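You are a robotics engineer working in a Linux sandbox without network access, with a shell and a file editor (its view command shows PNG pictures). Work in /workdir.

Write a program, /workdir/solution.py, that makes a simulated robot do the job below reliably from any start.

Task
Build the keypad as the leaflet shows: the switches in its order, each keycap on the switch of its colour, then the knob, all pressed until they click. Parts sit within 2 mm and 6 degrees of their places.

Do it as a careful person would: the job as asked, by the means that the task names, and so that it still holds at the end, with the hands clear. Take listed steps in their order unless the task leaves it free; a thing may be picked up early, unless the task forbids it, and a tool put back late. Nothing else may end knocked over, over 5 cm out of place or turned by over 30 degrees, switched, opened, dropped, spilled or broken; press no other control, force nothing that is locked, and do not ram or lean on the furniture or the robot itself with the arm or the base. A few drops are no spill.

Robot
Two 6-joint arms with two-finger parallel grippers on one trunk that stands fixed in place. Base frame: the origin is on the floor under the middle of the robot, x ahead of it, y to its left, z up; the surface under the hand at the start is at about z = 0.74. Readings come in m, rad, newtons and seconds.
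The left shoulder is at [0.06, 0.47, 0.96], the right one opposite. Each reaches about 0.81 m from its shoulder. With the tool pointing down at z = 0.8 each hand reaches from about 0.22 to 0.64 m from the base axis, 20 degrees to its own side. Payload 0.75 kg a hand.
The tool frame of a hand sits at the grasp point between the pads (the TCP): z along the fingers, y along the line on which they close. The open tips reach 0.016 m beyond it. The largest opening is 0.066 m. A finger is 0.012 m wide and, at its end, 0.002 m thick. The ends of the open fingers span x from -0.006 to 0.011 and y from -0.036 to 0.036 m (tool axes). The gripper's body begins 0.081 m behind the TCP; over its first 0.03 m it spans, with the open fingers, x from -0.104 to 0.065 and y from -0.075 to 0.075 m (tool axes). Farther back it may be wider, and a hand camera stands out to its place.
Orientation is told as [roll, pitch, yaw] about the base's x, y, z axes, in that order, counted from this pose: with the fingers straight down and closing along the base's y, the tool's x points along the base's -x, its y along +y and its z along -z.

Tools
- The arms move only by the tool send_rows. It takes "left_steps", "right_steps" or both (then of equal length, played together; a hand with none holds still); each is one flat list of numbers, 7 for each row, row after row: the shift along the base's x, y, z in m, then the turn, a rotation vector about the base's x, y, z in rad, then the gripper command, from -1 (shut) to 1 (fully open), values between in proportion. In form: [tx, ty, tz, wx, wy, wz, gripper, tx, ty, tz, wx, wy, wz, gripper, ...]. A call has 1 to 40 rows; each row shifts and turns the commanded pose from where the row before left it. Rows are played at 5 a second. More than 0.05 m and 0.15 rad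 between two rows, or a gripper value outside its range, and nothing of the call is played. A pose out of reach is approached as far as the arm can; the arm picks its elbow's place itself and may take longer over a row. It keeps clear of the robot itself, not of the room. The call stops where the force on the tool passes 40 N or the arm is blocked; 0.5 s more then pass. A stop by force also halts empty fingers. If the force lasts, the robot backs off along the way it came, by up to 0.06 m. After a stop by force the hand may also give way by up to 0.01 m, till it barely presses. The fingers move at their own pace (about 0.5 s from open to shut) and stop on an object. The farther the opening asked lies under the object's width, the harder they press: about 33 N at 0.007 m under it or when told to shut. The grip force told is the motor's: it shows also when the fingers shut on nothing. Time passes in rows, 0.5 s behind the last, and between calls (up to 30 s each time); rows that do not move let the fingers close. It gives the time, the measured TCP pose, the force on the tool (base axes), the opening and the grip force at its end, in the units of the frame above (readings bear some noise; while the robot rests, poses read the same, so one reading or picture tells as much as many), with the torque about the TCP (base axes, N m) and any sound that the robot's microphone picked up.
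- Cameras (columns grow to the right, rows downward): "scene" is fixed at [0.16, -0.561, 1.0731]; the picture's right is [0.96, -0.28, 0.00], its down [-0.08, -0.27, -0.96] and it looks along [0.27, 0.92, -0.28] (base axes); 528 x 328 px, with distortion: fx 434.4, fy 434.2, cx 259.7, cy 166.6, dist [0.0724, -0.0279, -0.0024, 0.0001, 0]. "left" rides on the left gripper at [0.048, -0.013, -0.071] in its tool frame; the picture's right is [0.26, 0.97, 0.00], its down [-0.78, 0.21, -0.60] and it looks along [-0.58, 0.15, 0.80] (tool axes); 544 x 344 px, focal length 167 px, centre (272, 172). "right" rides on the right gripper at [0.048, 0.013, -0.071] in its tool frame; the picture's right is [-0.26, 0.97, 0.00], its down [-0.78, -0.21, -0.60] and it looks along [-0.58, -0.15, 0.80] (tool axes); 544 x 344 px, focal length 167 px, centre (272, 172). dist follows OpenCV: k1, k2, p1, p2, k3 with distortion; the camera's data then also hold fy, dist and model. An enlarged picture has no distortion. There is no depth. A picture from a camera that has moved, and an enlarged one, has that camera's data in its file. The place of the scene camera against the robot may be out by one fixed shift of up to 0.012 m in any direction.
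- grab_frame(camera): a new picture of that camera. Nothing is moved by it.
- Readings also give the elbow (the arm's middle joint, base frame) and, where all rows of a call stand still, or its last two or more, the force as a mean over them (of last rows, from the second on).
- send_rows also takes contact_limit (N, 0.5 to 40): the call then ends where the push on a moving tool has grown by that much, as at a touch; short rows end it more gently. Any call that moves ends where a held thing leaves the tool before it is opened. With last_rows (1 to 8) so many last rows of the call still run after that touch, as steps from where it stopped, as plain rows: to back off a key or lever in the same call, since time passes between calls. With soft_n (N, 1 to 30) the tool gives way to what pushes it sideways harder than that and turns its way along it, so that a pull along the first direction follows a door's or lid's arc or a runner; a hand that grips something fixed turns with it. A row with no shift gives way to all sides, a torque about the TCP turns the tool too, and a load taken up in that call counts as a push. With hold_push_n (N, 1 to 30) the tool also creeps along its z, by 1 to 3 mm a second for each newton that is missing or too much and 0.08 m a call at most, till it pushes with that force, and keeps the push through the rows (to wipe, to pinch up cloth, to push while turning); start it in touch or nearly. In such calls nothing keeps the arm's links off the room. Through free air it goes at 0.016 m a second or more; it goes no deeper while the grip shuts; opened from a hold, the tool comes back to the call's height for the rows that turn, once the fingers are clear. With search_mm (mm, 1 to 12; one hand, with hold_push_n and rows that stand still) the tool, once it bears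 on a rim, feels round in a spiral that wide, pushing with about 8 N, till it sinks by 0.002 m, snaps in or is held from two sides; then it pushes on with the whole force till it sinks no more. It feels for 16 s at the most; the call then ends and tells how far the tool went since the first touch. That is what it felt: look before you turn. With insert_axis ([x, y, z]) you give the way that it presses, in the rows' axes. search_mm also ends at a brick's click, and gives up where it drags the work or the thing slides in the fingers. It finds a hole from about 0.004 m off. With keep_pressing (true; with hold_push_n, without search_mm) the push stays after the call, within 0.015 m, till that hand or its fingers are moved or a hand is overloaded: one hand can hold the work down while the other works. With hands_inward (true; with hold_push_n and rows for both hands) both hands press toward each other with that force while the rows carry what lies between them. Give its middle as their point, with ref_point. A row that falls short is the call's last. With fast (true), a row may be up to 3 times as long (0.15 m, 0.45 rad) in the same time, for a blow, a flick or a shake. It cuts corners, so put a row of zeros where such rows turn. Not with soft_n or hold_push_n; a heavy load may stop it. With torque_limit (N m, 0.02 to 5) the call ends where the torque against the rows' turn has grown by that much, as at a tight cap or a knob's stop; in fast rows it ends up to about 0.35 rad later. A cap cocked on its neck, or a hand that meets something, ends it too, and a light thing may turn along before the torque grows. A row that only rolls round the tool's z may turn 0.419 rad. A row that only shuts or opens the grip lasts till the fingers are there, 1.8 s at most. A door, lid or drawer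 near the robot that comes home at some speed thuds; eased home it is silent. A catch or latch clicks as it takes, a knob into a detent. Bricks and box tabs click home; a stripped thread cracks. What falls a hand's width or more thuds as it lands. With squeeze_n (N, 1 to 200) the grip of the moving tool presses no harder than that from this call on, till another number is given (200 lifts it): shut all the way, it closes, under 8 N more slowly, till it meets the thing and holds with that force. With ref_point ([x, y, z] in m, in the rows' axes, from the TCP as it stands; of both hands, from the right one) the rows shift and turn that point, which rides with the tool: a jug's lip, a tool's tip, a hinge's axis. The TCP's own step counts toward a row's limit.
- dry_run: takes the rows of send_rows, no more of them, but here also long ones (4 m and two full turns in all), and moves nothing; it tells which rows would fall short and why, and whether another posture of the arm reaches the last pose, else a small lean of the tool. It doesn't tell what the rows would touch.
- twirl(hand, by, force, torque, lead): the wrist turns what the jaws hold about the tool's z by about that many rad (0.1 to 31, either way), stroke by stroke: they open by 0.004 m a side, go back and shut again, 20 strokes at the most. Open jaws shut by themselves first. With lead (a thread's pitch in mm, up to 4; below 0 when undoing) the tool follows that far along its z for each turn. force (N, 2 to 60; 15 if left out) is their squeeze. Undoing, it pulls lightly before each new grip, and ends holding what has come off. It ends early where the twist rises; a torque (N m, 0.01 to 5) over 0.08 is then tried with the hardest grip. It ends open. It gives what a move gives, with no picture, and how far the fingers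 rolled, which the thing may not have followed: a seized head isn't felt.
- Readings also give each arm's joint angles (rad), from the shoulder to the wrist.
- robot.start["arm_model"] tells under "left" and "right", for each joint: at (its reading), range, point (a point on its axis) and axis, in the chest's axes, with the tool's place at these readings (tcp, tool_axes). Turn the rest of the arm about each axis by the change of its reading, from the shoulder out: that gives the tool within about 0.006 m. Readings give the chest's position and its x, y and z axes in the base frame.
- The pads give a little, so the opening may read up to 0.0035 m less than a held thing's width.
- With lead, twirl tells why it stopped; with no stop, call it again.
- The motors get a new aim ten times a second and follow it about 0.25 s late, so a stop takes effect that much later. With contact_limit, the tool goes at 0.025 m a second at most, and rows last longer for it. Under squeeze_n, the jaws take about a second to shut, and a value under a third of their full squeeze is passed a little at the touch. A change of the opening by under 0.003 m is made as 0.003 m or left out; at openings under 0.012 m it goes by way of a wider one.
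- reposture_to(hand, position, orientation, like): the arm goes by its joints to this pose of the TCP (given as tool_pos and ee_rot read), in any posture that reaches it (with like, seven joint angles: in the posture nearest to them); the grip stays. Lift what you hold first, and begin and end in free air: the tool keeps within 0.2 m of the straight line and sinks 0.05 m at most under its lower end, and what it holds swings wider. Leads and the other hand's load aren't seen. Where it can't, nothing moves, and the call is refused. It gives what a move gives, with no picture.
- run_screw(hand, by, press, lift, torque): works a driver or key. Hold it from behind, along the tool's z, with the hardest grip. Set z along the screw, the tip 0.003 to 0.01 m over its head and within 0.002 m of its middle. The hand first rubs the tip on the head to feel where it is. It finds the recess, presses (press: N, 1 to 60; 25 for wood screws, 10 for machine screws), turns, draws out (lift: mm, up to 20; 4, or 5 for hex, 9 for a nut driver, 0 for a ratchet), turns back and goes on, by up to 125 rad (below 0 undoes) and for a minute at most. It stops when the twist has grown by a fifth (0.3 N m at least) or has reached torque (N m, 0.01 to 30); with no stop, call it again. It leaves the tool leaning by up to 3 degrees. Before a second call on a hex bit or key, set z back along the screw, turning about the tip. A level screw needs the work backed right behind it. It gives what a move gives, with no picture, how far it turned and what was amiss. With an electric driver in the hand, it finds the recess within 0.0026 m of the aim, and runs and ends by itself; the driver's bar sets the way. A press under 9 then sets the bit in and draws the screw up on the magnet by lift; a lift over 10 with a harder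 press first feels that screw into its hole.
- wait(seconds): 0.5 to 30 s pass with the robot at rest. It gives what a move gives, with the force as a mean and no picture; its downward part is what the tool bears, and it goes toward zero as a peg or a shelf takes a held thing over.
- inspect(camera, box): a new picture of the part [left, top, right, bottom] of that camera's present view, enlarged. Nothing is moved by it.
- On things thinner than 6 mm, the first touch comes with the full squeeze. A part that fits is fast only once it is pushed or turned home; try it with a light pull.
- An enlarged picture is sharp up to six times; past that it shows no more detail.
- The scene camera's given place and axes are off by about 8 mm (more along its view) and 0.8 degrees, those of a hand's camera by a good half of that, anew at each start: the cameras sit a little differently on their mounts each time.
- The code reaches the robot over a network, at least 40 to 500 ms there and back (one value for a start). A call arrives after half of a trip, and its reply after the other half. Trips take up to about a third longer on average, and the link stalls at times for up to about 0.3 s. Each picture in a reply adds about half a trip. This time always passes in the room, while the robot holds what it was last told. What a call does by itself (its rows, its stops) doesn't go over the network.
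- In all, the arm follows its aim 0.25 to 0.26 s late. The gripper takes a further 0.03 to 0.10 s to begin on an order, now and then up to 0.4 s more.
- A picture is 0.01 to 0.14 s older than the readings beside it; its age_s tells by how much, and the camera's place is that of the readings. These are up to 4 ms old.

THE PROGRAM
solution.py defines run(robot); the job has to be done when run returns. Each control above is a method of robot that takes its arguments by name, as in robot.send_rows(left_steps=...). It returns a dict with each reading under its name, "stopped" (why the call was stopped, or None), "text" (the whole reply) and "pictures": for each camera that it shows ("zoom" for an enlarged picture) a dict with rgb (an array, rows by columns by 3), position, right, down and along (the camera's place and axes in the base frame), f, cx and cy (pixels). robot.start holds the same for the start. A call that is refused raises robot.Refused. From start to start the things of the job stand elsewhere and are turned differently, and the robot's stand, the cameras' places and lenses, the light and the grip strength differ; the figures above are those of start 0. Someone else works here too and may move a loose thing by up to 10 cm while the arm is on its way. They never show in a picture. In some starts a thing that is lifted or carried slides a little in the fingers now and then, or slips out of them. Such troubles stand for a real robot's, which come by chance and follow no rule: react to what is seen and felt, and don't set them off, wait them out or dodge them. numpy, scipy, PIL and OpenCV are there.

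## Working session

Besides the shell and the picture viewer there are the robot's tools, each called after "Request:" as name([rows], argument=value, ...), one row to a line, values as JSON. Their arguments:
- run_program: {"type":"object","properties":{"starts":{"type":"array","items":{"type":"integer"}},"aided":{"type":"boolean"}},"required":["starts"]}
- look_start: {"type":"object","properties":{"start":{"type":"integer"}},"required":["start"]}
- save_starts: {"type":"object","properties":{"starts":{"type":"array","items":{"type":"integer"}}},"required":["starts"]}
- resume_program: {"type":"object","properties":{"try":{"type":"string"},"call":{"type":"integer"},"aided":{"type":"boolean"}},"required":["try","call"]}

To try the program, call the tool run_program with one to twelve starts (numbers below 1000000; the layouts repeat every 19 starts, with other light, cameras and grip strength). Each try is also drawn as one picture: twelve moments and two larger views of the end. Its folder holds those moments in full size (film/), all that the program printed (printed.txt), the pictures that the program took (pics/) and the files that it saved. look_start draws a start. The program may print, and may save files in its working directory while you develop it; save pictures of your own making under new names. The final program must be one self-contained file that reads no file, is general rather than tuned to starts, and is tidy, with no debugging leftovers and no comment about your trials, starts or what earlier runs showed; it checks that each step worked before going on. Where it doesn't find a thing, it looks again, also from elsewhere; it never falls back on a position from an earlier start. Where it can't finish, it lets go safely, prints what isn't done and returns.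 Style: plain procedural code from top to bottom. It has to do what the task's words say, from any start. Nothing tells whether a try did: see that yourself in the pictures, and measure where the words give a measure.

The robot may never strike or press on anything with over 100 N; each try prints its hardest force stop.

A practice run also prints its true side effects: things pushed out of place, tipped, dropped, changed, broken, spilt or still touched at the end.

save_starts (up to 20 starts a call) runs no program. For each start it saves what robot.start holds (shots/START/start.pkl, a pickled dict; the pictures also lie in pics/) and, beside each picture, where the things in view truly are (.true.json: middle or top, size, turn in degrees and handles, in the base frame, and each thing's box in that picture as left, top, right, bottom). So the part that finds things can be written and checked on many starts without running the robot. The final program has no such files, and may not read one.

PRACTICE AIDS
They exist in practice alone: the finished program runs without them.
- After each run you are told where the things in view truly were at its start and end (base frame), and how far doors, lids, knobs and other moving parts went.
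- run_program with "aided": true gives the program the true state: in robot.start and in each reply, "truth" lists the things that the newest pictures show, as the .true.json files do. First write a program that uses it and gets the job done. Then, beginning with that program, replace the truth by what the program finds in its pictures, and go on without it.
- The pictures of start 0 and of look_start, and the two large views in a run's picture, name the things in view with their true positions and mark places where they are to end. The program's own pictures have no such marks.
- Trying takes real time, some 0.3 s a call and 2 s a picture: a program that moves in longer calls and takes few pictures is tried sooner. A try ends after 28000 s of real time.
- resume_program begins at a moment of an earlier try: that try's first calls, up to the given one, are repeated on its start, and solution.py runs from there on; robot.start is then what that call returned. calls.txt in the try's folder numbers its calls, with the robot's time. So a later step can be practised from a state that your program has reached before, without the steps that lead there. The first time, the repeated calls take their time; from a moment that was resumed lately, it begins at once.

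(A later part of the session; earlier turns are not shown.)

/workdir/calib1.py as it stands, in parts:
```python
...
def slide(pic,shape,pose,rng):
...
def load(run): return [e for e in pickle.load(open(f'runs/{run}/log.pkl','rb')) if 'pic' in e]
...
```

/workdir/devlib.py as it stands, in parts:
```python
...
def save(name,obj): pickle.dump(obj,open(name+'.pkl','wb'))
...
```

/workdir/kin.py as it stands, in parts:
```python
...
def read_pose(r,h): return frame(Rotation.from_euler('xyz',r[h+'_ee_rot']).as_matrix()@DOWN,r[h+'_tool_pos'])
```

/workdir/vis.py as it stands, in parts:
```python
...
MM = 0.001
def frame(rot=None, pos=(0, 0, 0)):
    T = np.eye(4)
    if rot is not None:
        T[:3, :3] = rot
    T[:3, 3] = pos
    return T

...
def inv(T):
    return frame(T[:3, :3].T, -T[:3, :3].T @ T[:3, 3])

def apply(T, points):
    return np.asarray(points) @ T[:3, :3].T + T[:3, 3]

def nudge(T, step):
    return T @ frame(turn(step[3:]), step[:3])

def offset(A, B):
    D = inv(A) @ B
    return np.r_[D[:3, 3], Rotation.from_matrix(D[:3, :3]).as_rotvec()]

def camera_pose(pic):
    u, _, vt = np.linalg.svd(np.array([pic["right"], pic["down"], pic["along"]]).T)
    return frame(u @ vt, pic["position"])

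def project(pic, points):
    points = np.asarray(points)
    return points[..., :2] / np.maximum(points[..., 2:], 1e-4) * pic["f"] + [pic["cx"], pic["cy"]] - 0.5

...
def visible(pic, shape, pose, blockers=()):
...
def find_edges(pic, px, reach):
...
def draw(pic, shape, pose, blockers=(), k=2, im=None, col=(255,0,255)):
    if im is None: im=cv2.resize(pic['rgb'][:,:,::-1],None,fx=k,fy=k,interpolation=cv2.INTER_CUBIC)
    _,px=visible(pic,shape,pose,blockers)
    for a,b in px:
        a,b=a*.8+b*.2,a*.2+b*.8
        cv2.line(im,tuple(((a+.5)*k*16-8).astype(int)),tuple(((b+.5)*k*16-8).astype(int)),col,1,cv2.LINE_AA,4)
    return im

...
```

```bash
cd /workdir && cat kin.py devlib.py solution.py reach.py tile.py && cat calib1.py
```

```text
from vis import *
JOINTS=[0,1,3,4,5,6]
DOWN=np.diag([-1.,1,-1])
def arm_geometry(start,hand):
    m=start['arm_model'][hand]
    chest=frame(np.array(start['chest axes']).T,start['chest position'])
    axes=np.array(m['axis'])[JOINTS]@chest[:3,:3].T
    u,_,vt=np.linalg.svd(np.array(m['tool_axes']).T)
    return dict(at=np.array(m['at'])[JOINTS],range=np.array(m['range'])[JOINTS],points=apply(chest,np.array(m['point'])[JOINTS]),axes=axes/np.linalg.norm(axes,axis=1,keepdims=True),tool=chest@frame(u@vt,m['tcp']))
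def forward(arm,q):
    T=np.eye(4); pts=[]; axs=[]
    for a,p,d in zip(arm['axes'],arm['points'],q-arm['at']):
        pts.append(apply(T,p)); axs.append(T[:3,:3]@a)
        R=cv2.Rodrigues(a*d)[0]; T=T@frame(R,p-R@p)
    T=T@arm['tool']; pts,axs=np.array(pts),np.array(axs)
    return T,np.vstack([np.cross(axs,T[:3,3]-pts).T,axs.T])
def gap(A,B): return np.r_[B[:3,3]-A[:3,3],Rotation.from_matrix(B[:3,:3]@A[:3,:3].T).as_rotvec()]
def inverse(arm,T,q):
    q=np.array(q,float)
    for _ in range(30):
        F,J=forward(arm,q); e=gap(F,T)
        if np.abs(e).max()<1e-6: break
        s=np.linalg.solve(J.T@J+1e-6*np.eye(6),J.T@e); q+=s/max(1,np.abs(s).max()/.4)
    return q
def read_pose(r,h): return frame(Rotation.from_euler('xyz',r[h+'_ee_rot']).as_matrix()@DOWN,r[h+'_tool_pos'])
import numpy as np, cv2, pickle, time
from scipy.spatial.transform import Rotation as Rot
R0=np.diag([-1.,1,-1])
def rot_of(rpy): return Rot.from_euler('xyz',rpy).as_matrix()@R0
def pose(r,h): return np.array(r[h+'_tool_pos']), rot_of(r[h+'_ee_rot'])
def rows_between(p0,Ra,p1,Rb,g,step=0.03,astep=0.12):
    d=p1-p0; w=Rot.from_matrix(Rb@Ra.T).as_rotvec()
    n=max(1,int(np.ceil(max(np.linalg.norm(d)/step,np.linalg.norm(w)/astep))))
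    return [list(d/n)+list(w/n)+[g]]*n
def flat(rows): return [float(v) for r in rows for v in r]
def save(name,obj): pickle.dump(obj,open(name+'.pkl','wb'))
np.set_printoptions(precision=4,suppress=True,linewidth=200)
class Dev:
    def __init__(s,robot,cmd=None):
        s.robot=robot; s.log=[]; s.r=robot.start; s.out=open('dev.txt','w')
        s.cmd=cmd or {h:list(pose(robot.start,h)) for h in('left','right')}
        s.g={'left':1,'right':1}
    def p(s,*a): print(*a,file=s.out,flush=True)
    def send(s,h,rows,tag='',**kw):
        r=s.robot.send_rows(**{h+'_steps':flat(rows)},**kw); cmd=s.cmd[h]
        for row in rows:
            cmd[0]=cmd[0]+np.array(row[:3]); cmd[1]=Rot.from_rotvec(row[3:6]).as_matrix()@cmd[1]
        s.g[h]=rows[-1][6]
        p,R=pose(r,h); s.r=r
        s.p(tag,'t',r['time'],'pos',p,'err',((p-cmd[0])*1000).round(1),np.degrees(Rot.from_matrix(R@cmd[1].T).as_rotvec()).round(2),'F',r[h+'_wrist_force'],'w',r[h+'_grip_width'],r[h+'_gripper_force'],r['stopped'],{k:v for k,v in r.items() if not k.startswith(('left','right','chest','t','pict','stop'))})
        s.log.append(dict(tag=tag,h=h,rows=rows,cmd=(cmd[0].copy(),cmd[1].copy()),r={k:v for k,v in r.items()}))
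        return r
    def goto(s,h,p,R,g=None,tag='goto',**kw):
        return s.send(h,rows_between(s.cmd[h][0],s.cmd[h][1],np.array(p,float),R,s.g[h] if g is None else g),tag,**kw)
    def z(s,cam,box,name):
        r=s.robot.inspect(camera=cam,box=[float(b) for b in box]); p=r['pictures']['zoom']
        cv2.imwrite(name+'.png',p['rgb'][:,:,::-1]); s.log.append(dict(tag=name,pic=p,cam=cam,r=s.r,truth=r.get('truth'))); return p
    def zc(s,cam,u,v,k,name):
        W,H=(528,328) if cam=='scene' else (544,344)
        u=np.clip(u,W/2/k+1e-6,W-W/2/k-1e-6); v=np.clip(v,H/2/k+1e-6,H-H/2/k-1e-6)
        return s.z(cam,[u-W/2/k,v-H/2/k,u+W/2/k,v+H/2/k],name)
    def zat(s,cam,P,k,name):
        c=s.robot.start['pictures'][cam] if cam=='scene' else s.robot.grab_frame(camera=cam)['pictures'][cam]
        d=np.array(P)-c['position']; u=c['cx']+c['f']*d@c['right']/(d@c['along']); v=c['cy']+c['f']*d@c['down']/(d@c['along'])
        return s.zc(cam,u,v,k,name)
    def done(s): save('log',s.log)
import sys; sys.path.insert(0,'/workdir')
from devlib import *
def run(robot):
    d=Dev(robot)
    d.goto('left',[0.33,0.36,1.0],rot_of([0,0,0]))
    for h,p in (('right',[0.40,-0.03,0.87]),('left',[0.36,0.45,0.87])):
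        d.goto(h,p,rot_of([0,0,0]))
        if h=='right':
            d.zat('scene',np.array(p)+[0,0,.1],2.0,'side')
            d.goto(h,p,rot_of([0,0,1.3])); d.zat('scene',np.array(p)+[0,0,.1],2.0,'front')
            d.goto(h,p,rot_of([0,0,-0.27])); d.zat('scene',np.array(p)+[0,0,.1],2.0,'side2'); d.zat('scene',np.array(p)+[0,0,.0],6,'side3')
        for w in (66,44,24):
            d.send(h,[[0,0,0,0,0,0,w/33-1]]*2)
            d.zc(h,272,145,3,f'{h}{w}')
            if w!=44:
              for s in(-1,1):
                u=272+s*w*0.9+(-5 if h=='left' else 5); d.zc(h,u,140+s*w*.23*(1 if h=='left' else -1),6,f'{h}{w}_{s}')
        if h=='right': d.goto(h,[0.25,-0.3,1.08],rot_of([0,0,0]))
    h='left'; p=np.array([0.42,0.12,0.80]); R=rot_of([0,0,1.5])
    d.goto(h,p+[0,0,.05],R)
    r=(p-[.06,.47,.8]); r/=np.linalg.norm(r); t=np.cross([0,0,1],r); up=np.array([0,0,1.])
    rng=np.random.default_rng(1); g=d.g[h]
    for k in range(14):
        c=p+(rng.normal(size=3)*.0015 if k>3 else 0)
        pts=[c+up*.02-r*.008+t*.01]*2+[c+up*.02+r*.002-t*.003]*2+[c+up*.012,c,c,c]
        rows=[]; a=d.cmd[h][0]
        for b in pts: rows.append(list(b-a)+[0,0,0,g]); a=b
        d.send(h,rows,'settle')
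        if k%4==3:
            d.send(h,[[0,0,0,0,0,0,g]]*3,'  hold'); d.send(h,[[0,0,-.001,0,0,0,g]]*4+[[0,0,0,0,0,0,g]],'  down')
    d.done()
import json, numpy as np
def truth(s):
    th={}
    for cam in ['scene','left','right']:
        for t in json.load(open(f'shots/{s}/pics/000_{cam}.true.json'))['things']: th[t['name']]=t
    return th
if __name__=='__main__':
  for s in range(19):
    th=truth(s); c=th['keypad case']; a=np.radians(c['yaw']); u=np.array([np.cos(a),np.sin(a)])
    L=np.array([.06,.47]); R=np.array([.06,-.47])
    ends=[np.array(c['centre'][:2])+u*k for k in(-.052,.024,.056)]
    print(s,'case L',[round(float(np.linalg.norm(e-L)),3) for e in ends],'R',[round(float(np.linalg.norm(e-R)),3) for e in ends],'yaw',c['yaw'])
    o=[]
    for n,t in th.items():
        if 'case' in n or 'leaf' in n: continue
        p=np.array(t['centre'][:2]); dl,dr=np.linalg.norm(p-L),np.linalg.norm(p-R)
        main=dl if s not in(13,17) else dr
        if main>0.58: o.append(f"{n[:3]+n[-3:]} L{dl:.3f} R{dr:.3f}")
    print('     ',' | '.join(o))
    P=np.array([t['centre'][:2] for n,t in th.items() if not('case' in n or 'leaf' in n)])
    D=np.linalg.norm(P[:,None]-P[None],axis=2)+np.eye(len(P))
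    v=np.array([-u[1],u[0]]); q=P-c['centre'][:2]; dc=np.hypot(np.maximum(abs(q@u)-.076,0),np.maximum(abs(q@v)-.026,0))
    print('      min gap',D.min().round(3),'to case',dc.min().round(3))
import sys, cv2, numpy as np
# usage: tile.py out cols scale files...
out,cols,sc=sys.argv[1],int(sys.argv[2]),float(sys.argv[3])
ims=[]
for f in sys.argv[4:]:
    im=cv2.imread(f); im=cv2.resize(im,None,fx=sc,fy=sc,interpolation=cv2.INTER_CUBIC if sc>1 else cv2.INTER_AREA)
    cv2.putText(im,f.split('/')[-1][:-4],(3,14),0,0.5,(255,0,255),1); ims.append(im)
H=max(i.shape[0] for i in ims); W=max(i.shape[1] for i in ims)
rows=(len(ims)+cols-1)//cols
c=np.zeros((H*rows,W*cols,3),np.uint8)
for k,i in enumerate(ims): c[k//cols*H:k//cols*H+i.shape[0],k%cols*W:k%cols*W+i.shape[1]]=i
cv2.imwrite(out,c)
from vis import *
import pickle, json
from scipy.optimize import least_squares
np.set_printoptions(precision=3,suppress=True,linewidth=200)
from reach import truth
T=truth(0)
def slide(pic,shape,pose,rng):
    idx,px=visible(pic,shape,pose)
    if len(idx)<10: return pose
    im=smooth(pic); im=cv2.GaussianBlur(im,(0,0),1.2)
    gx,gy=cv2.Sobel(im,-1,1,0)/8,cv2.Sobel(im,-1,0,1)/8
    a=px[:,1]-px[:,0]; n=a[:,::-1]*[1,-1]/np.linalg.norm(a,axis=1,keepdims=True)
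    S=np.zeros((2*rng+1,2*rng+1)); gx,gy=[cv2.copyMakeBorder(g,rng,rng,rng,rng,0) for g in(gx,gy)]
    for (u,v),nn in zip(px.mean(1).round().astype(int),n):
        g=np.linalg.norm(gx[v:v+2*rng+1,u:u+2*rng+1]*nn[0]+gy[v:v+2*rng+1,u:u+2*rng+1]*nn[1],axis=2); S+=g/(g+8)
    v,u=np.unravel_index(S.argmax(),S.shape)
    c=apply(pose,shape['pieces'][idx].mean((0,1))); c2=c+np.array([u-rng,v-rng,0])*c[2]/pic['f']
    ax=np.cross(c,c2)/np.linalg.norm(c)/np.linalg.norm(c2)
    return frame(turn(ax))@pose
def load(run): return [e for e in pickle.load(open(f'runs/{run}/log.pkl','rb')) if 'pic' in e]
if __name__=='__main__':
    L=load('007_start0')
    extra={'z_case':['keypad case','white key switch','green keycap','keypad knob'],'z_ysw':['yellow key switch'],'z_caps':['red keycap','yellow keycap','blue keycap','red key switch'],'z_l':['white key switch','green keycap','keypad knob'],'z_case_r':['keypad case']}
    for k,(n,names) in zip([2,3,4,6,5],extra.items()):
        p={a:np.array(b) for a,b in json.load(open(f'runs/003_start0/pics/00{k}_zoom.json')).items()}; p['rgb']=cv2.imread(f'runs/003_start0/{n}.png')[:,:,::-1]
        for nm in names: L.append(dict(tag='xxxx_'+nm.replace(' ','_'),pic=p))
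    out=[]
    for e in L:
        nm=e['tag'][5:].replace('_',' ') if e['tag'][0]!='s' else 'keypad case'; t=T[nm]; pic=e['pic']
        kind=[k for k in('switch','keycap','knob','case') if k in nm][0]
        shape={'switch':switch_shape,'keycap':cap_shape,'knob':knob_shape,'case':case_shape}[kind]()
        z={'switch':.745,'keycap':.74,'knob':.74,'case':.756}[kind]
        W=spin(np.radians(t['yaw']),[*t['centre'][:2],z]); p0=inv(camera_pose(pic))@W
        p=slide(pic,shape,p0,min(110,int(pic['f']*0.1)))
        p,q=fit([pic],shape,p,(8,6,4,3,3,2,2),sigma=(.01,.01,.01,.05,.05,.05))
        print(e['tag'],round(q,2),end=' | ')
        out.append(dict(tag=e['tag'],kind=kind,pic=pic,pose=p,q=q,W=W,r=e.get('r')))
    pickle.dump(out,open('tmp/cal1.pkl','wb'))
```

```bash
cd /workdir && ls runs runs/013_start0 runs/007_start0 && python3 tile.py tmp/t.png 3 1.0 runs/013_start0/left66.png runs/013_start0/left44.png runs/013_start0/left24.png runs/013_start0/left66_-1.png runs/013_start0/left66_1.png runs/013_start0/left24_1.png runs/013_start0/side.png runs/013_start0/front.png runs/013_start0/side3.png; cat fing.py calib2.py
```

```text
runs:
002_start1
003_start0
004_start0
005_start0
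006_start0
007_start0
008_start0
008_start23
009_start0
010_start0
011_start0
012_start0
013_start0

runs/007_start0:
calls.txt
dev.txt
film
film.png
log.pkl
pics
printed.txt
shaft35.png
shaft39.png
shaft44.png
solution.py
v000_keypad_case.png
v001_white_key_switch.png
v002_keypad_knob.png
v003_green_keycap.png
v004_blue_key_switch.png
v005_keypad_case.png
v006_white_key_switch.png
v007_keypad_knob.png
v008_green_keycap.png
v009_blue_key_switch.png
v010_keypad_case.png
v011_white_key_switch.png
v012_keypad_knob.png
v013_green_keycap.png
v014_blue_key_switch.png
v015_keypad_case.png
v016_white_key_switch.png
v017_keypad_knob.png
v018_green_keycap.png
v019_blue_key_switch.png
v020_keypad_case.png
v021_white_key_switch.png
v022_green_keycap.png
v023_blue_key_switch.png
v024_keypad_case.png
v025_white_key_switch.png
v026_blue_key_switch.png
v027_keypad_case.png
v028_white_key_switch.png
v029_keypad_knob.png
v030_green_keycap.png
v031_keypad_case.png
v032_white_key_switch.png
v033_keypad_knob.png
v034_green_keycap.png
v035_keypad_case.png
v036_white_key_switch.png
v037_keypad_knob.png
v038_green_keycap.png
v039_keypad_case.png
v040_white_key_switch.png
v041_keypad_knob.png
v042_green_keycap.png
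v043_blue_key_switch.png
v044_red_key_switch.png
v045_blue_keycap.png
v046_yellow_keycap.png
v047_red_key_switch.png
v048_blue_keycap.png
v049_yellow_keycap.png
v050_blue_keycap.png
v051_yellow_keycap.png
v052_blue_keycap.png
v053_red_key_switch.png
v054_blue_keycap.png
v055_yellow_keycap.png
v056_keypad_knob.png
v057_green_keycap.png
v058_keypad_knob.png
v059_green_keycap.png

runs/013_start0:
calls.txt
dev.txt
film
film.png
front.png
left24.png
left24_-1.png
left24_1.png
left44.png
left66.png
left66_-1.png
left66_1.png
log.pkl
pics
printed.txt
right24.png
right24_-1.png
right24_1.png
right44.png
right66.png
right66_-1.png
right66_1.png
side.png
side2.png
side3.png
solution.py
from kin import *
import pickle
from scipy.optimize import least_squares
np.set_printoptions(precision=2,suppress=True,linewidth=200)
L={e['tag']:e for e in pickle.load(open('runs/005_start0/log.pkl','rb')) if 'pic' in e}
e=L['g0z']; M=inv(read_pose(e['r'],'left'))@camera_pose(e['pic']); print(M*[1,1,1,1000])
# corners: name -> list of (tag, side, u, v)
obs={'B':[('c1b',-1,137,192),('c1b',1,379,252),('g0z',-1,78,100),('g0z',1,437,190),('g-0.5z',-1,169,122),('g-0.5z',1,355,169)],
 'C':[('c1b',-1,136,227),('c1b',1,365,283),('g0z',-1,66,200),('g0z',1,403,279),('g-0.5z',1,323,262)],
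 'A':[('c1b',-1,131,190.5),('g0z',-1,63,96),('g-0.5z',-1,154,118)]}
for n,o in obs.items():
    def res(p):
        return np.concatenate([project(L[t]['pic'],apply(inv(M),np.array([p[0],p[3]+s*(L[t]['r']['left_grip_width']*500+p[1]),p[2]])*MM))-[u,v] for t,s,u,v in o]+[[0.01*p[3]]])
    r=least_squares(res,[0,0,16,0]); print(n,r.x,r.fun)
ims=[cv2.resize((255*(L[t]['pic']['rgb'][:,:,::-1]/255.)**.55).astype(np.uint8),None,fx=1.4,fy=1.4) for t in('g0z','g-0.5z','g0','c1b')]
cv2.imwrite('tmp/a.png',np.vstack([np.hstack(ims[:2]),np.hstack(ims[2:])]))
from vis import *
import vis, pickle, inspect, sys
np.set_printoptions(precision=3,suppress=True,linewidth=200)
D=pickle.load(open('tmp/cal1.pkl','rb'))
def calib(kind,fn,free,qmin,init={}):
    par={k:v.default for k,v in inspect.signature(fn).parameters.items()}; par.update(init)
    V=[d for d in D if d['kind']==kind and d['q']>qmin]
    for it,reach in enumerate([4,4,3,3,2,2,2,2]):
        sh=fn(**par); H=np.eye(len(free))*1e-3; g=np.zeros(len(free)); qs=[]
        dsh=[]
        for k in free:
            for eps in(1e-3,-1e-3):
                s2=fn(**{**par,k:par[k]+eps})['pieces']
                if len(s2)==len(sh['pieces']): dsh.append((s2.mean(1)-sh['pieces'].mean(1))/eps); break
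        for d in V:
            keep=[]; d['pose'],q=fit([d['pic']],sh,d['pose'],(reach,reach),keep=keep); qs.append(q); d['q2']=q
            (pic,idx,n,found,st),=keep[0]; miss,trust=keep[1:]
            P=sh['pieces'][idx].mean(1); Q=apply(d['pose'],P)
            G=np.c_[n,-(n*Q[:,:2]).sum(1)/Q[:,2]]*(pic['f']/Q[:,2:])@d['pose'][:3,:3]
            A=np.c_[G,np.cross(P,G)]; B=np.array([(G*ds[idx]).sum(1) for ds in dsh]).T
            w=trust/(1+(miss/(.3*reach))**2)
            AA=np.linalg.inv(A.T@(A*w[:,None])); BA=B.T@(A*w[:,None])
            H+=B.T@(B*w[:,None])-BA@AA@BA.T; g+=B.T@(w*miss)-BA@AA@A.T@(w*miss)
        st=np.linalg.solve(H,g)
        for k,s in zip(free,st): par[k]+=s*1.3
    print(kind,len(V),'q',np.mean(qs).round(2),{k:round(float(v),2) for k,v in par.items()},np.sqrt(np.diag(np.linalg.inv(H)))*.4)
    sh=fn(**par); ims=[]
    for d in V[-6:]:
        im=draw(d['pic'],sh,d['pose'],k=2); c=project(d['pic'],d['pose'][:3,3])*2
        ims.append(cv2.getRectSubPix(im,(270,270) if kind!='case' else (540,400),tuple(map(float,c))))
    return ims
a=calib('switch',switch_shape,['zf','ht','zt','hd','zs','arm','th','hb','zb'],0.75)
b=calib('keycap',cap_shape,['zf','ht','zt'],0.7)
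c=calib('knob',knob_shape,['h','rt'],0.85)
e=calib('case',case_shape,['L','W','x0','hh','zh','xs','rs','zs','y0'],0.72)

pickle.dump(D,open('tmp/cal2.pkl','wb'))
```

View /workdir/tmp/t.png

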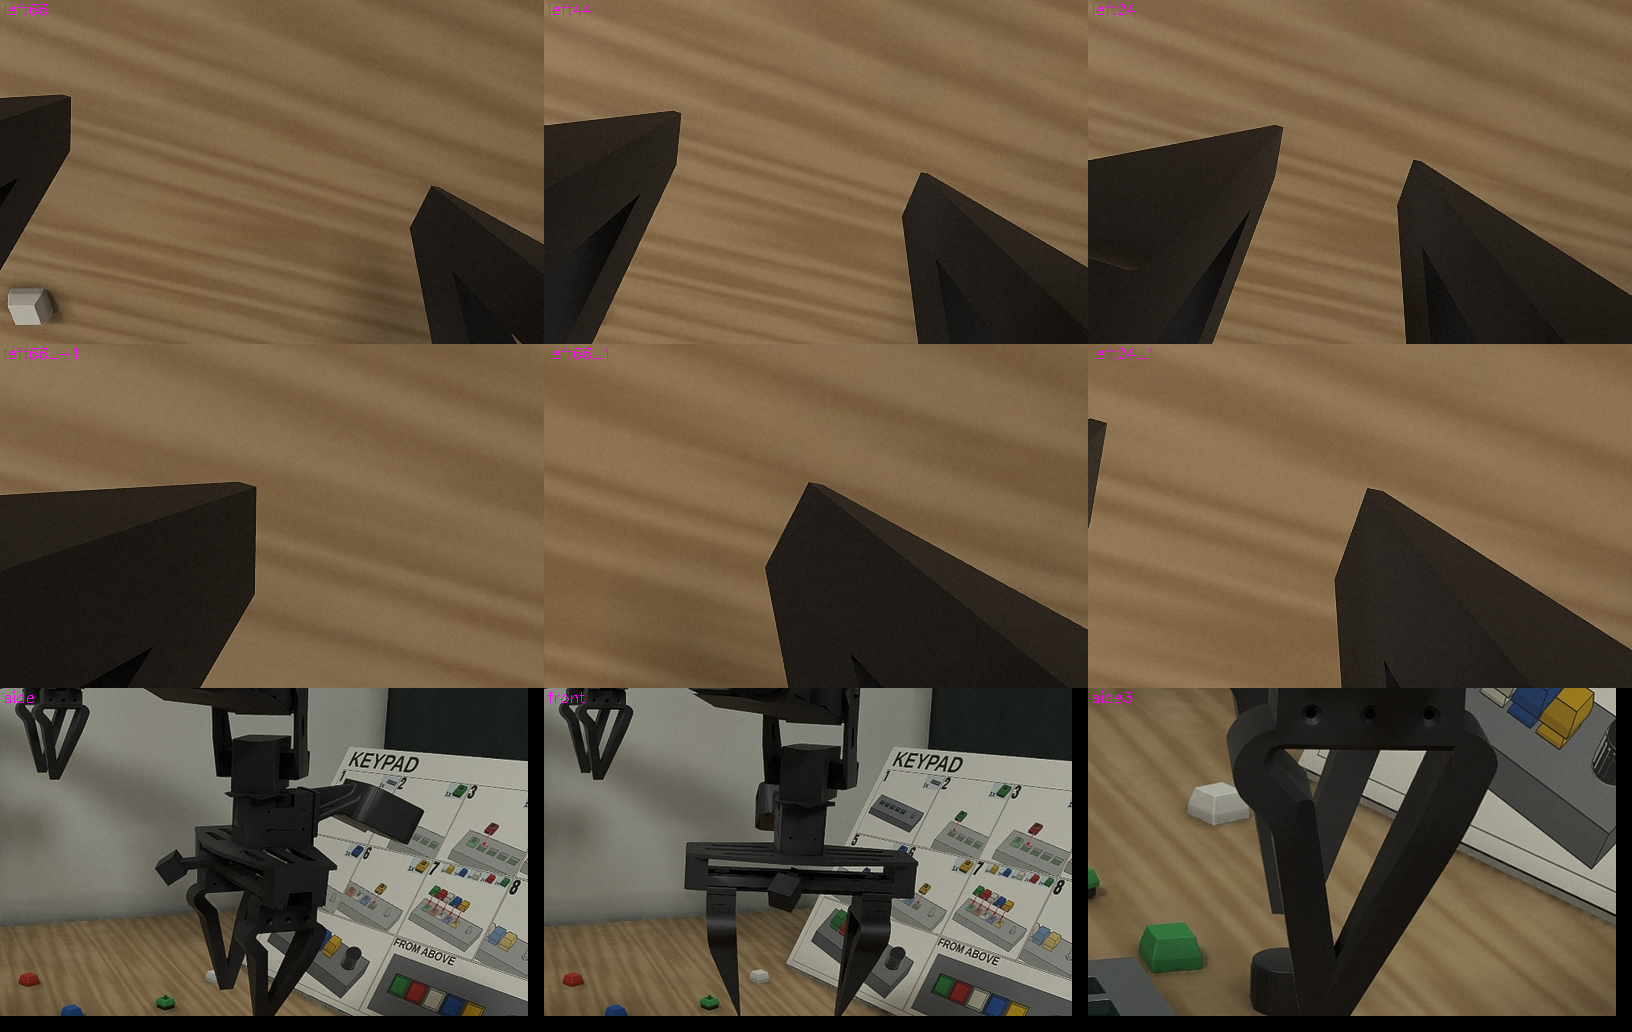

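View /workdir/start0/pics/000_scene.png

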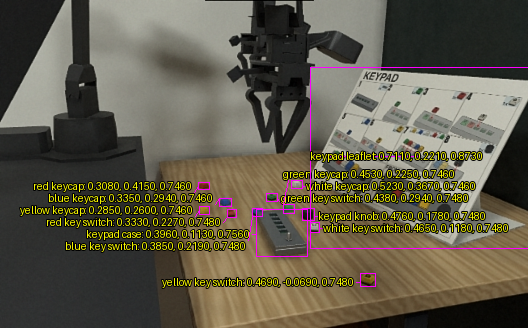

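```bash
cd /workdir && cat > fing2.py <<'EOF'
from kin import *
import pickle
from scipy.optimize import least_squares
np.set_printoptions(precision=2,suppress=True,linewidth=200)
L={e['tag']:e for e in pickle.load(open('runs/013_start0/log.pkl','rb')) if 'pic' in e}
for t,e in L.items():
    if t[:4] in('left','righ'):
        h=e['cam']; print(t,e['r'][h+'_grip_width'],e['pic']['f'],e['pic']['cx'],e['pic']['cy'],(inv(read_pose(e['r'],h))@camera_pose(e['pic']))[:3,3]*1000)
print(e['r'].keys()); print(e['pic'].keys())
ims=[]
for s in range(19):
    st=pickle.load(open(f'shots/{s}/start.pkl','rb'))
    for h in('left','right'):
        p=st['pictures'][h]
        ims.append(p['rgb'][80:220,172:372,::-1])
        if s<4: print(s,h,p['f'],p['cx'],p['cy'],(inv(read_pose(st,h))@camera_pose(p))[:3].ravel()*1000,st[h+'_grip_width'])
ims+= [ims[0]*0]*2
cv2.imwrite('tmp/t.png',np.vstack([np.hstack(ims[i:i+8]) for i in range(0,40,8)]))
EOF
python3 fing2.py
```

```text
right66 0.066 502.0 272.0 253.0 [ 47.72  12.78 -71.78]
right66_-1 0.066 1005.0 598.6 273.2 [ 47.72  12.78 -71.88]
right66_1 0.066 1005.0 -114.6 455.1 [ 47.72  12.78 -71.88]
right44 0.0441 502.0 272.0 253.0 [ 47.78  12.56 -71.64]
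right24 0.024 502.0 272.0 253.0 [ 47.92  12.65 -71.59]
right24_-1 0.024 1005.0 371.7 330.8 [ 47.92  12.65 -71.59]
right24_1 0.024 1005.0 112.3 397.4 [ 48.01  12.62 -71.69]
left66 0.066 502.0 272.0 253.0 [ 48.39 -12.6  -70.42]
left66_-1 0.066 1005.0 658.6 455.1 [ 48.39 -12.6  -70.42]
left66_1 0.066 1005.0 -54.6 273.2 [ 48.4  -12.6  -70.32]
left44 0.0441 502.0 272.0 253.0 [ 48.22 -12.6  -70.22]
left24 0.024 502.0 272.0 253.0 [ 48.22 -12.5  -70.22]
left24_-1 0.024 1005.0 431.7 397.4 [ 48.22 -12.5  -70.22]
left24_1 0.024 1005.0 172.3 330.8 [ 48.22 -12.5  -70.22]
dict_keys(['stopped', 'text', 'time', 'left_tool_pos', 'left_ee_rot', 'left_wrist_force', 'left_mean force', 'left_wrist_torque', 'left_grip_width', 'left_gripper_force', 'left_joint angles', 'left_elbow', 'right_tool_pos', 'right_ee_rot', 'right_wrist_force', 'right_mean force', 'right_wrist_torque', 'right_grip_width', 'right_gripper_force', 'right_joint angles', 'right_elbow', "left joints allow a turn about the tool's z of", 'chest position', 'chest axes', 'pictures'])
dict_keys(['position', 'right', 'down', 'along', 'f', 'cx', 'cy', 'age_s', 'rgb'])
0 left 167.4 272.0 172.0 [ 254.73 -774.81 -578.61   48.09  967.01  204.41  152.01  -12.65    0.49 -598.24  801.32  -70.47] 0.066
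0 right 167.4 272.0 172.0 [-257.62 -775.26 -576.71   47.64  966.25 -206.99 -153.36   12.41   -0.48 -596.76  802.42  -72.11] 0.066
1 left 167.4 272.0 172.0 [ 255.59 -775.44 -577.38   48.18  966.79  205.17  152.42  -12.85    0.27 -597.16  802.12  -70.12] 0.066
1 right 167.4 272.0 172.0 [-255.21 -775.84 -577.     48.49  966.88 -203.97 -153.39   12.97    1.32 -597.04  802.21  -71.83] 0.066
2 left 167.4 272.0 172.0 [ 255.13 -775.32 -577.74   48.    966.91  205.27  151.52  -12.71    1.11 -597.27  802.04  -70.33] 0.0661
2 right 167.4 272.0 172.0 [-257.02 -774.3  -578.27   48.22  966.4  -205.63 -154.2    12.37    0.48 -598.47  801.14  -72.02] 0.0661
3 left 167.4 272.0 172.0 [ 256.09 -774.95 -577.81   47.66  966.65  205.64  152.64  -12.5     0.53 -597.63  801.77  -70.36] 0.0661
3 right 167.4 272.0 172.0 [-254.41 -775.   -578.5    48.22  967.1  -204.08 -151.91   12.28   -0.32 -598.11  801.41  -72.07] 0.0661
```

View /workdir/tmp/t.png

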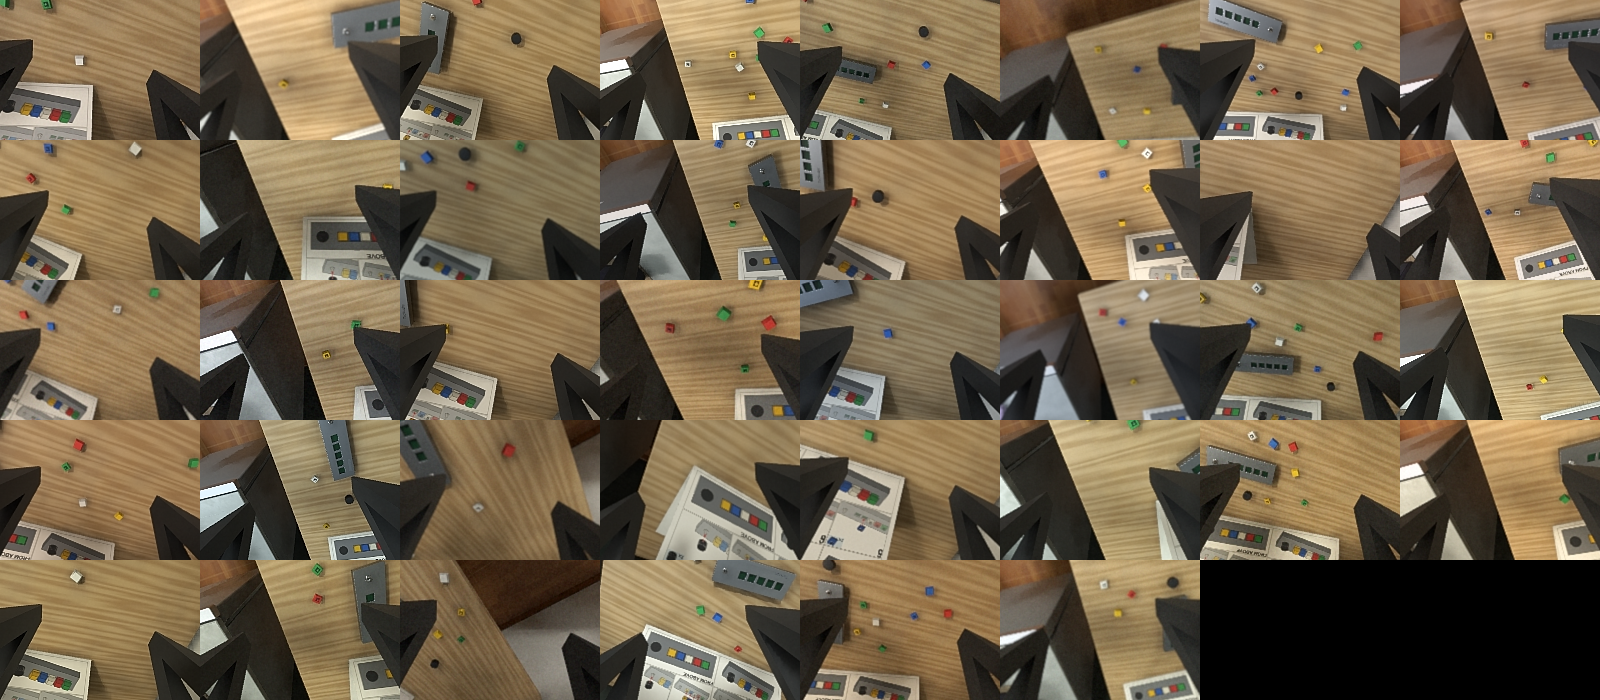

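```bash
cd /workdir && cat > fing3.py <<'EOF'
from kin import *
import pickle
from scipy.optimize import least_squares
from calib1 import slide
np.set_printoptions(precision=2,suppress=True,linewidth=200)
L={e['tag']:e for e in pickle.load(open('runs/013_start0/log.pkl','rb')) if 'pic' in e}
def fshape(w,p,up=14):
    xC,zC,tA,xA,zA,dAx,dAy,dCx,dCy,yo=p
    ed=[]
    for s in(-1,1):
        y=w*500+yo
        B=np.array([5,s*y,16]); C=np.array([xC,s*y,zC]); A=np.array([xA,s*(y+tA),zA])
        ed+=[(B,C),(A,A+up*np.array([dAx,s*dAy,-1])),(C,C+up*np.array([dCx,s*dCy,-1])),(A,B)]
    rows=[]
    for k,(a,b) in enumerate(ed):
        n=[4,6,6,1][k%4]; c=np.linspace(.08,.92,n+1) if n>1 else [.2,.8]
        rows+=[(a+(b-a)*u,a+(b-a)*v) for u,v in zip(c,c[1:])]
    return {'pieces':np.array(rows)*MM,'solids':[]}
def nominal(h):
    s=1 if h=='left' else -1
    return frame(Rotation.from_matrix(np.array([[.2555*s,-.7752,-.5777],[.9668,.2050*s,.1525*s],[0,-.5975,.8019]])).as_matrix(),[.048,-.0127*s,-.071])
if __name__=='__main__':
  p=np.array([-4,14.3,1.25,5,16,.15,.2,-.4,0,0])
  T={'left':inv(nominal('left'))@frame(None,np.array([5.9,-4.87,-3.4])*MM),'right':inv(nominal('right'))}
  tags={h:[t for t in L if t.startswith(h)] for h in T}
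  T['right']=slide(L['right44']['pic'],fshape(.0441,p),T['right'],50)
  for reach in(14,12,10,8,6,4,3,2,2,2):
    marks=[]
    for h in T:
        for t in tags[h]:
            pic=L[t]['pic']; w=L[t]['r'][h+'_grip_width']
            idx,px=visible(pic,fshape(w,p),T[h]); n,f,st=find_edges(pic,px,reach); marks.append((h,pic,w,idx,n,f,st**2/(st**2+100)))
    def res(x,pr=True):
        o=[]
        for h,pic,w,idx,n,f,tr in marks:
            k=10+6*(h=='right'); P=apply(nudge(T[h],x[k:k+6]*[MM,MM,MM,.01,.01,.01]),fshape(w,x[:10])['pieces'][idx].mean(1))
            o.append(((project(pic,P)-f)*n).sum(1)*tr)
        for h in T:
            k=10+6*(h=='right'); o.append(offset(inv(nominal(h)),nudge(T[h],x[k:k+6]*[MM,MM,MM,.01,.01,.01]))[3:]/.005*.3)
        o.append((x[:10]-[-4,14.3,1.25,5,16,.15,.2,-.4,0,0])*[.1,.1,.3,.5,.5,.3,.3,.3,30,.1])
        return np.concatenate(o)
    r=least_squares(res,np.r_[p,np.zeros(12)],loss='cauchy',f_scale=reach*.3); p=r.x[:10]
    for h in T: k=10+6*(h=='right'); T[h]=nudge(T[h],r.x[k:k+6]*[MM,MM,MM,.01,.01,.01])
    print(reach,p,np.median(np.abs(r.fun)).round(3),np.percentile(np.abs(r.fun),90).round(2))
  for h in T: o=offset(inv(nominal(h)),T[h]); print(h,o[:3]*1000,np.degrees(o[3:]))
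  ims=[draw(L[t]['pic'],fshape(L[t]['r'][h+'_grip_width'],p),T[h],k=1) for h in T for t in tags[h][:6]]
  cv2.imwrite('tmp/t.png',np.vstack([np.hstack(ims[i:i+3]) for i in range(0,12,3)]))
  np.save('tmp/fing.npy',p)
EOF
python3 fing3.py
```

```text
14 [-3.67 16.38  0.14  5.89 21.75  0.13  0.46 -0.32  0.08 -0.12] 0.267 0.94
12 [-4.9  16.01  0.2   4.34 19.02  0.19  0.5  -0.34  0.09 -0.11] 0.179 0.73
10 [-4.83 15.99  0.42  4.28 19.65  0.22  0.41 -0.34  0.09 -0.1 ] 0.15 0.45
8 [-4.89 15.96  0.54  4.23 19.43  0.22  0.42 -0.34  0.09 -0.1 ] 0.142 0.44
6 [-4.71 15.97  0.66  4.55 19.07  0.21  0.42 -0.33  0.09 -0.1 ] 0.144 0.41
4 [-4.88 15.99  0.7   4.43 18.94  0.21  0.43 -0.34  0.09 -0.11] 0.149 0.39
3 [-4.78 15.98  0.81  4.61 18.63  0.21  0.43 -0.34  0.09 -0.11] 0.142 0.38
2 [-4.86 15.98  0.86  4.56 18.5   0.21  0.43 -0.34  0.09 -0.11] 0.14 0.39
2 [-4.84 15.97  0.95  4.63 18.25  0.21  0.43 -0.34  0.09 -0.11] 0.134 0.39
2 [-4.83 15.98  1.02  4.69 18.07  0.21  0.43 -0.34  0.09 -0.11] 0.134 0.39
left [ 5.85 -4.7  -3.86] [ 0.25 -0.04  0.08]
right [ 5.76 -3.87  0.21] [ 0.37  0.05 -0.06]
```

View /workdir/tmp/t.png

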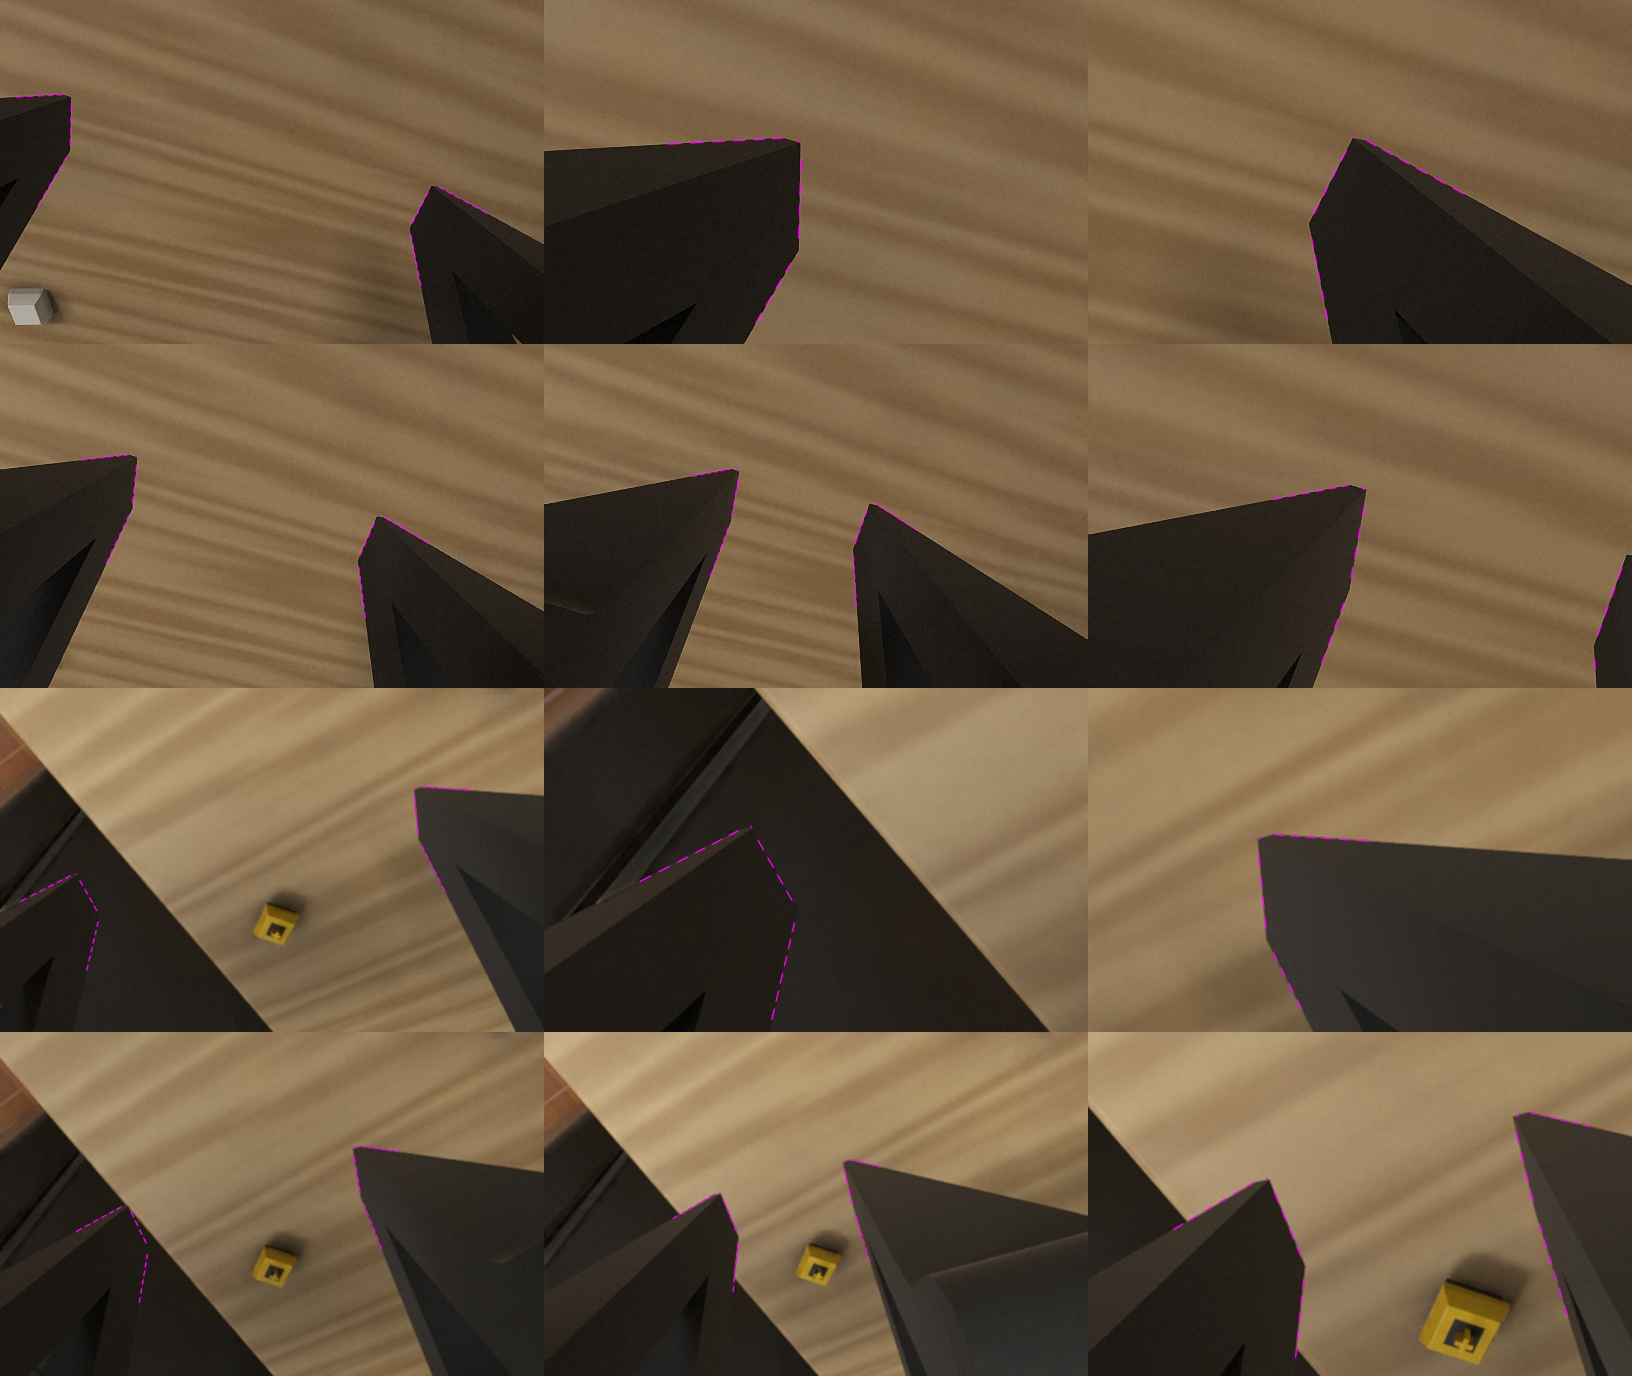

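```bash
cd /workdir && sed -i 's/\*\[.1,.1,.3,.5,.5,.3,.3,.3,30,.1\]/*[.1,.1,.3,.5,30,.3,.3,.3,.3,.1]/' fing3.py && python3 fing3.py | tail -3 && cat > fing4.py <<'EOF'
from fing3 import *
p=np.load('tmp/fing.npy'); O=[]
for s in range(19):
    st=pickle.load(open(f'shots/{s}/start.pkl','rb'))
    for h in('left','right'):
        pic=st['pictures'][h]; sh=fshape(.066,p,20); T0=inv(nominal(h)); best=(0,None)
        for dz in(-8,-4,0,4,8):
            T=frame(None,[0,0,dz*MM])@T0; T=slide(pic,sh,T,18)
            T=frame(T0[:3,:3],apply(T,[0,0,.016])-T0[:3,:3]@[0,0,.016])
            T,q=fit([pic],sh,T,(4,3,2,2),sigma=(.01,.01,.01,.003,.003,.003))
            if q>best[0]: best=(q,T)
        o=(apply(inv(T0)@best[1],[0,0,.016])-[0,0,.016])*1000
        print(s,h,round(best[0],2),o)
        if best[0]>.75: O.append(o)
O=np.array(O); print(len(O),O.mean(0),O.std(0))
EOF
python3 fing4.py
```

```text
2 [-5.21 15.98  1.88  4.75 16.    0.2   0.43 -0.34  0.09 -0.1 ] 0.123 0.38
left [ 6.21 -4.71 -3.83] [ 0.22 -0.03  0.07]
right [ 6.14 -3.88  0.25] [ 0.33  0.04 -0.07]
0 left 1.0 [ 6.21 -4.77 -3.98]
0 right 0.79 [ 6.2  -3.83  0.05]
1 left 0.99 [ 7.05 -3.63  0.63]
1 right 0.94 [ 6.5   0.06 -3.77]
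2 left 0.99 [-0.06 -1.95  4.01]
2 right 0.93 [0.45 1.67 1.76]
3 left 1.0 [5.67 4.67 4.88]
3 right 0.86 [ 5.4   5.01 -5.22]
4 left 1.0 [-2.36  1.52  4.94]
4 right 0.8 [0.74 0.75 5.01]
5 left 0.99 [-1.36 -3.97 -0.6 ]
5 right 0.94 [ 2.15 -3.6   3.85]
6 left 0.99 [1.67 4.33 1.17]
6 right 0.73 [11.96 -2.61 -0.41]
7 left 0.99 [  5.25   6.41 -11.06]
7 right 0.88 [ 4.11 -1.08  8.93]
8 left 0.99 [ 2.37 -0.86 -3.75]
8 right 1.0 [ 1.87 -1.19  0.97]
9 left 0.99 [2.83 0.88 0.84]
9 right 0.79 [ 2.15 -0.11 -9.73]
10 left 0.99 [0.04 3.51 8.08]
10 right 0.99 [ 4.06 -2.57  2.92]
11 left 0.99 [3.33 2.87 3.31]
11 right 0.93 [ 8.88  2.91 -3.75]
12 left 1.0 [ 3.12 -0.89 -3.2 ]
12 right 0.95 [-6.28 -1.65  5.12]
13 left 0.98 [-0.68  1.79 -2.79]
13 right 0.99 [ 5.87 -1.02 -2.95]
14 left 0.96 [4.71 0.35 7.13]
14 right 0.84 [-1.25 -2.08  8.43]
15 left 0.96 [ 6.04 -0.52 -6.48]
15 right 0.89 [ 4.28  2.23 -3.56]
16 left 1.0 [ 3.22 -1.08  0.35]
16 right 0.88 [ 4.7   2.08 -2.75]
17 left 0.54 [ 8.17 -1.66 -7.2 ]
17 right 1.0 [ 0.98 -4.15  6.69]
18 left 0.95 [ 7.69  2.29 -1.46]
18 right 0.89 [5.88 0.41 1.6 ]
36 [3.09 0.13 0.43] [3.18 2.79 4.88]
```

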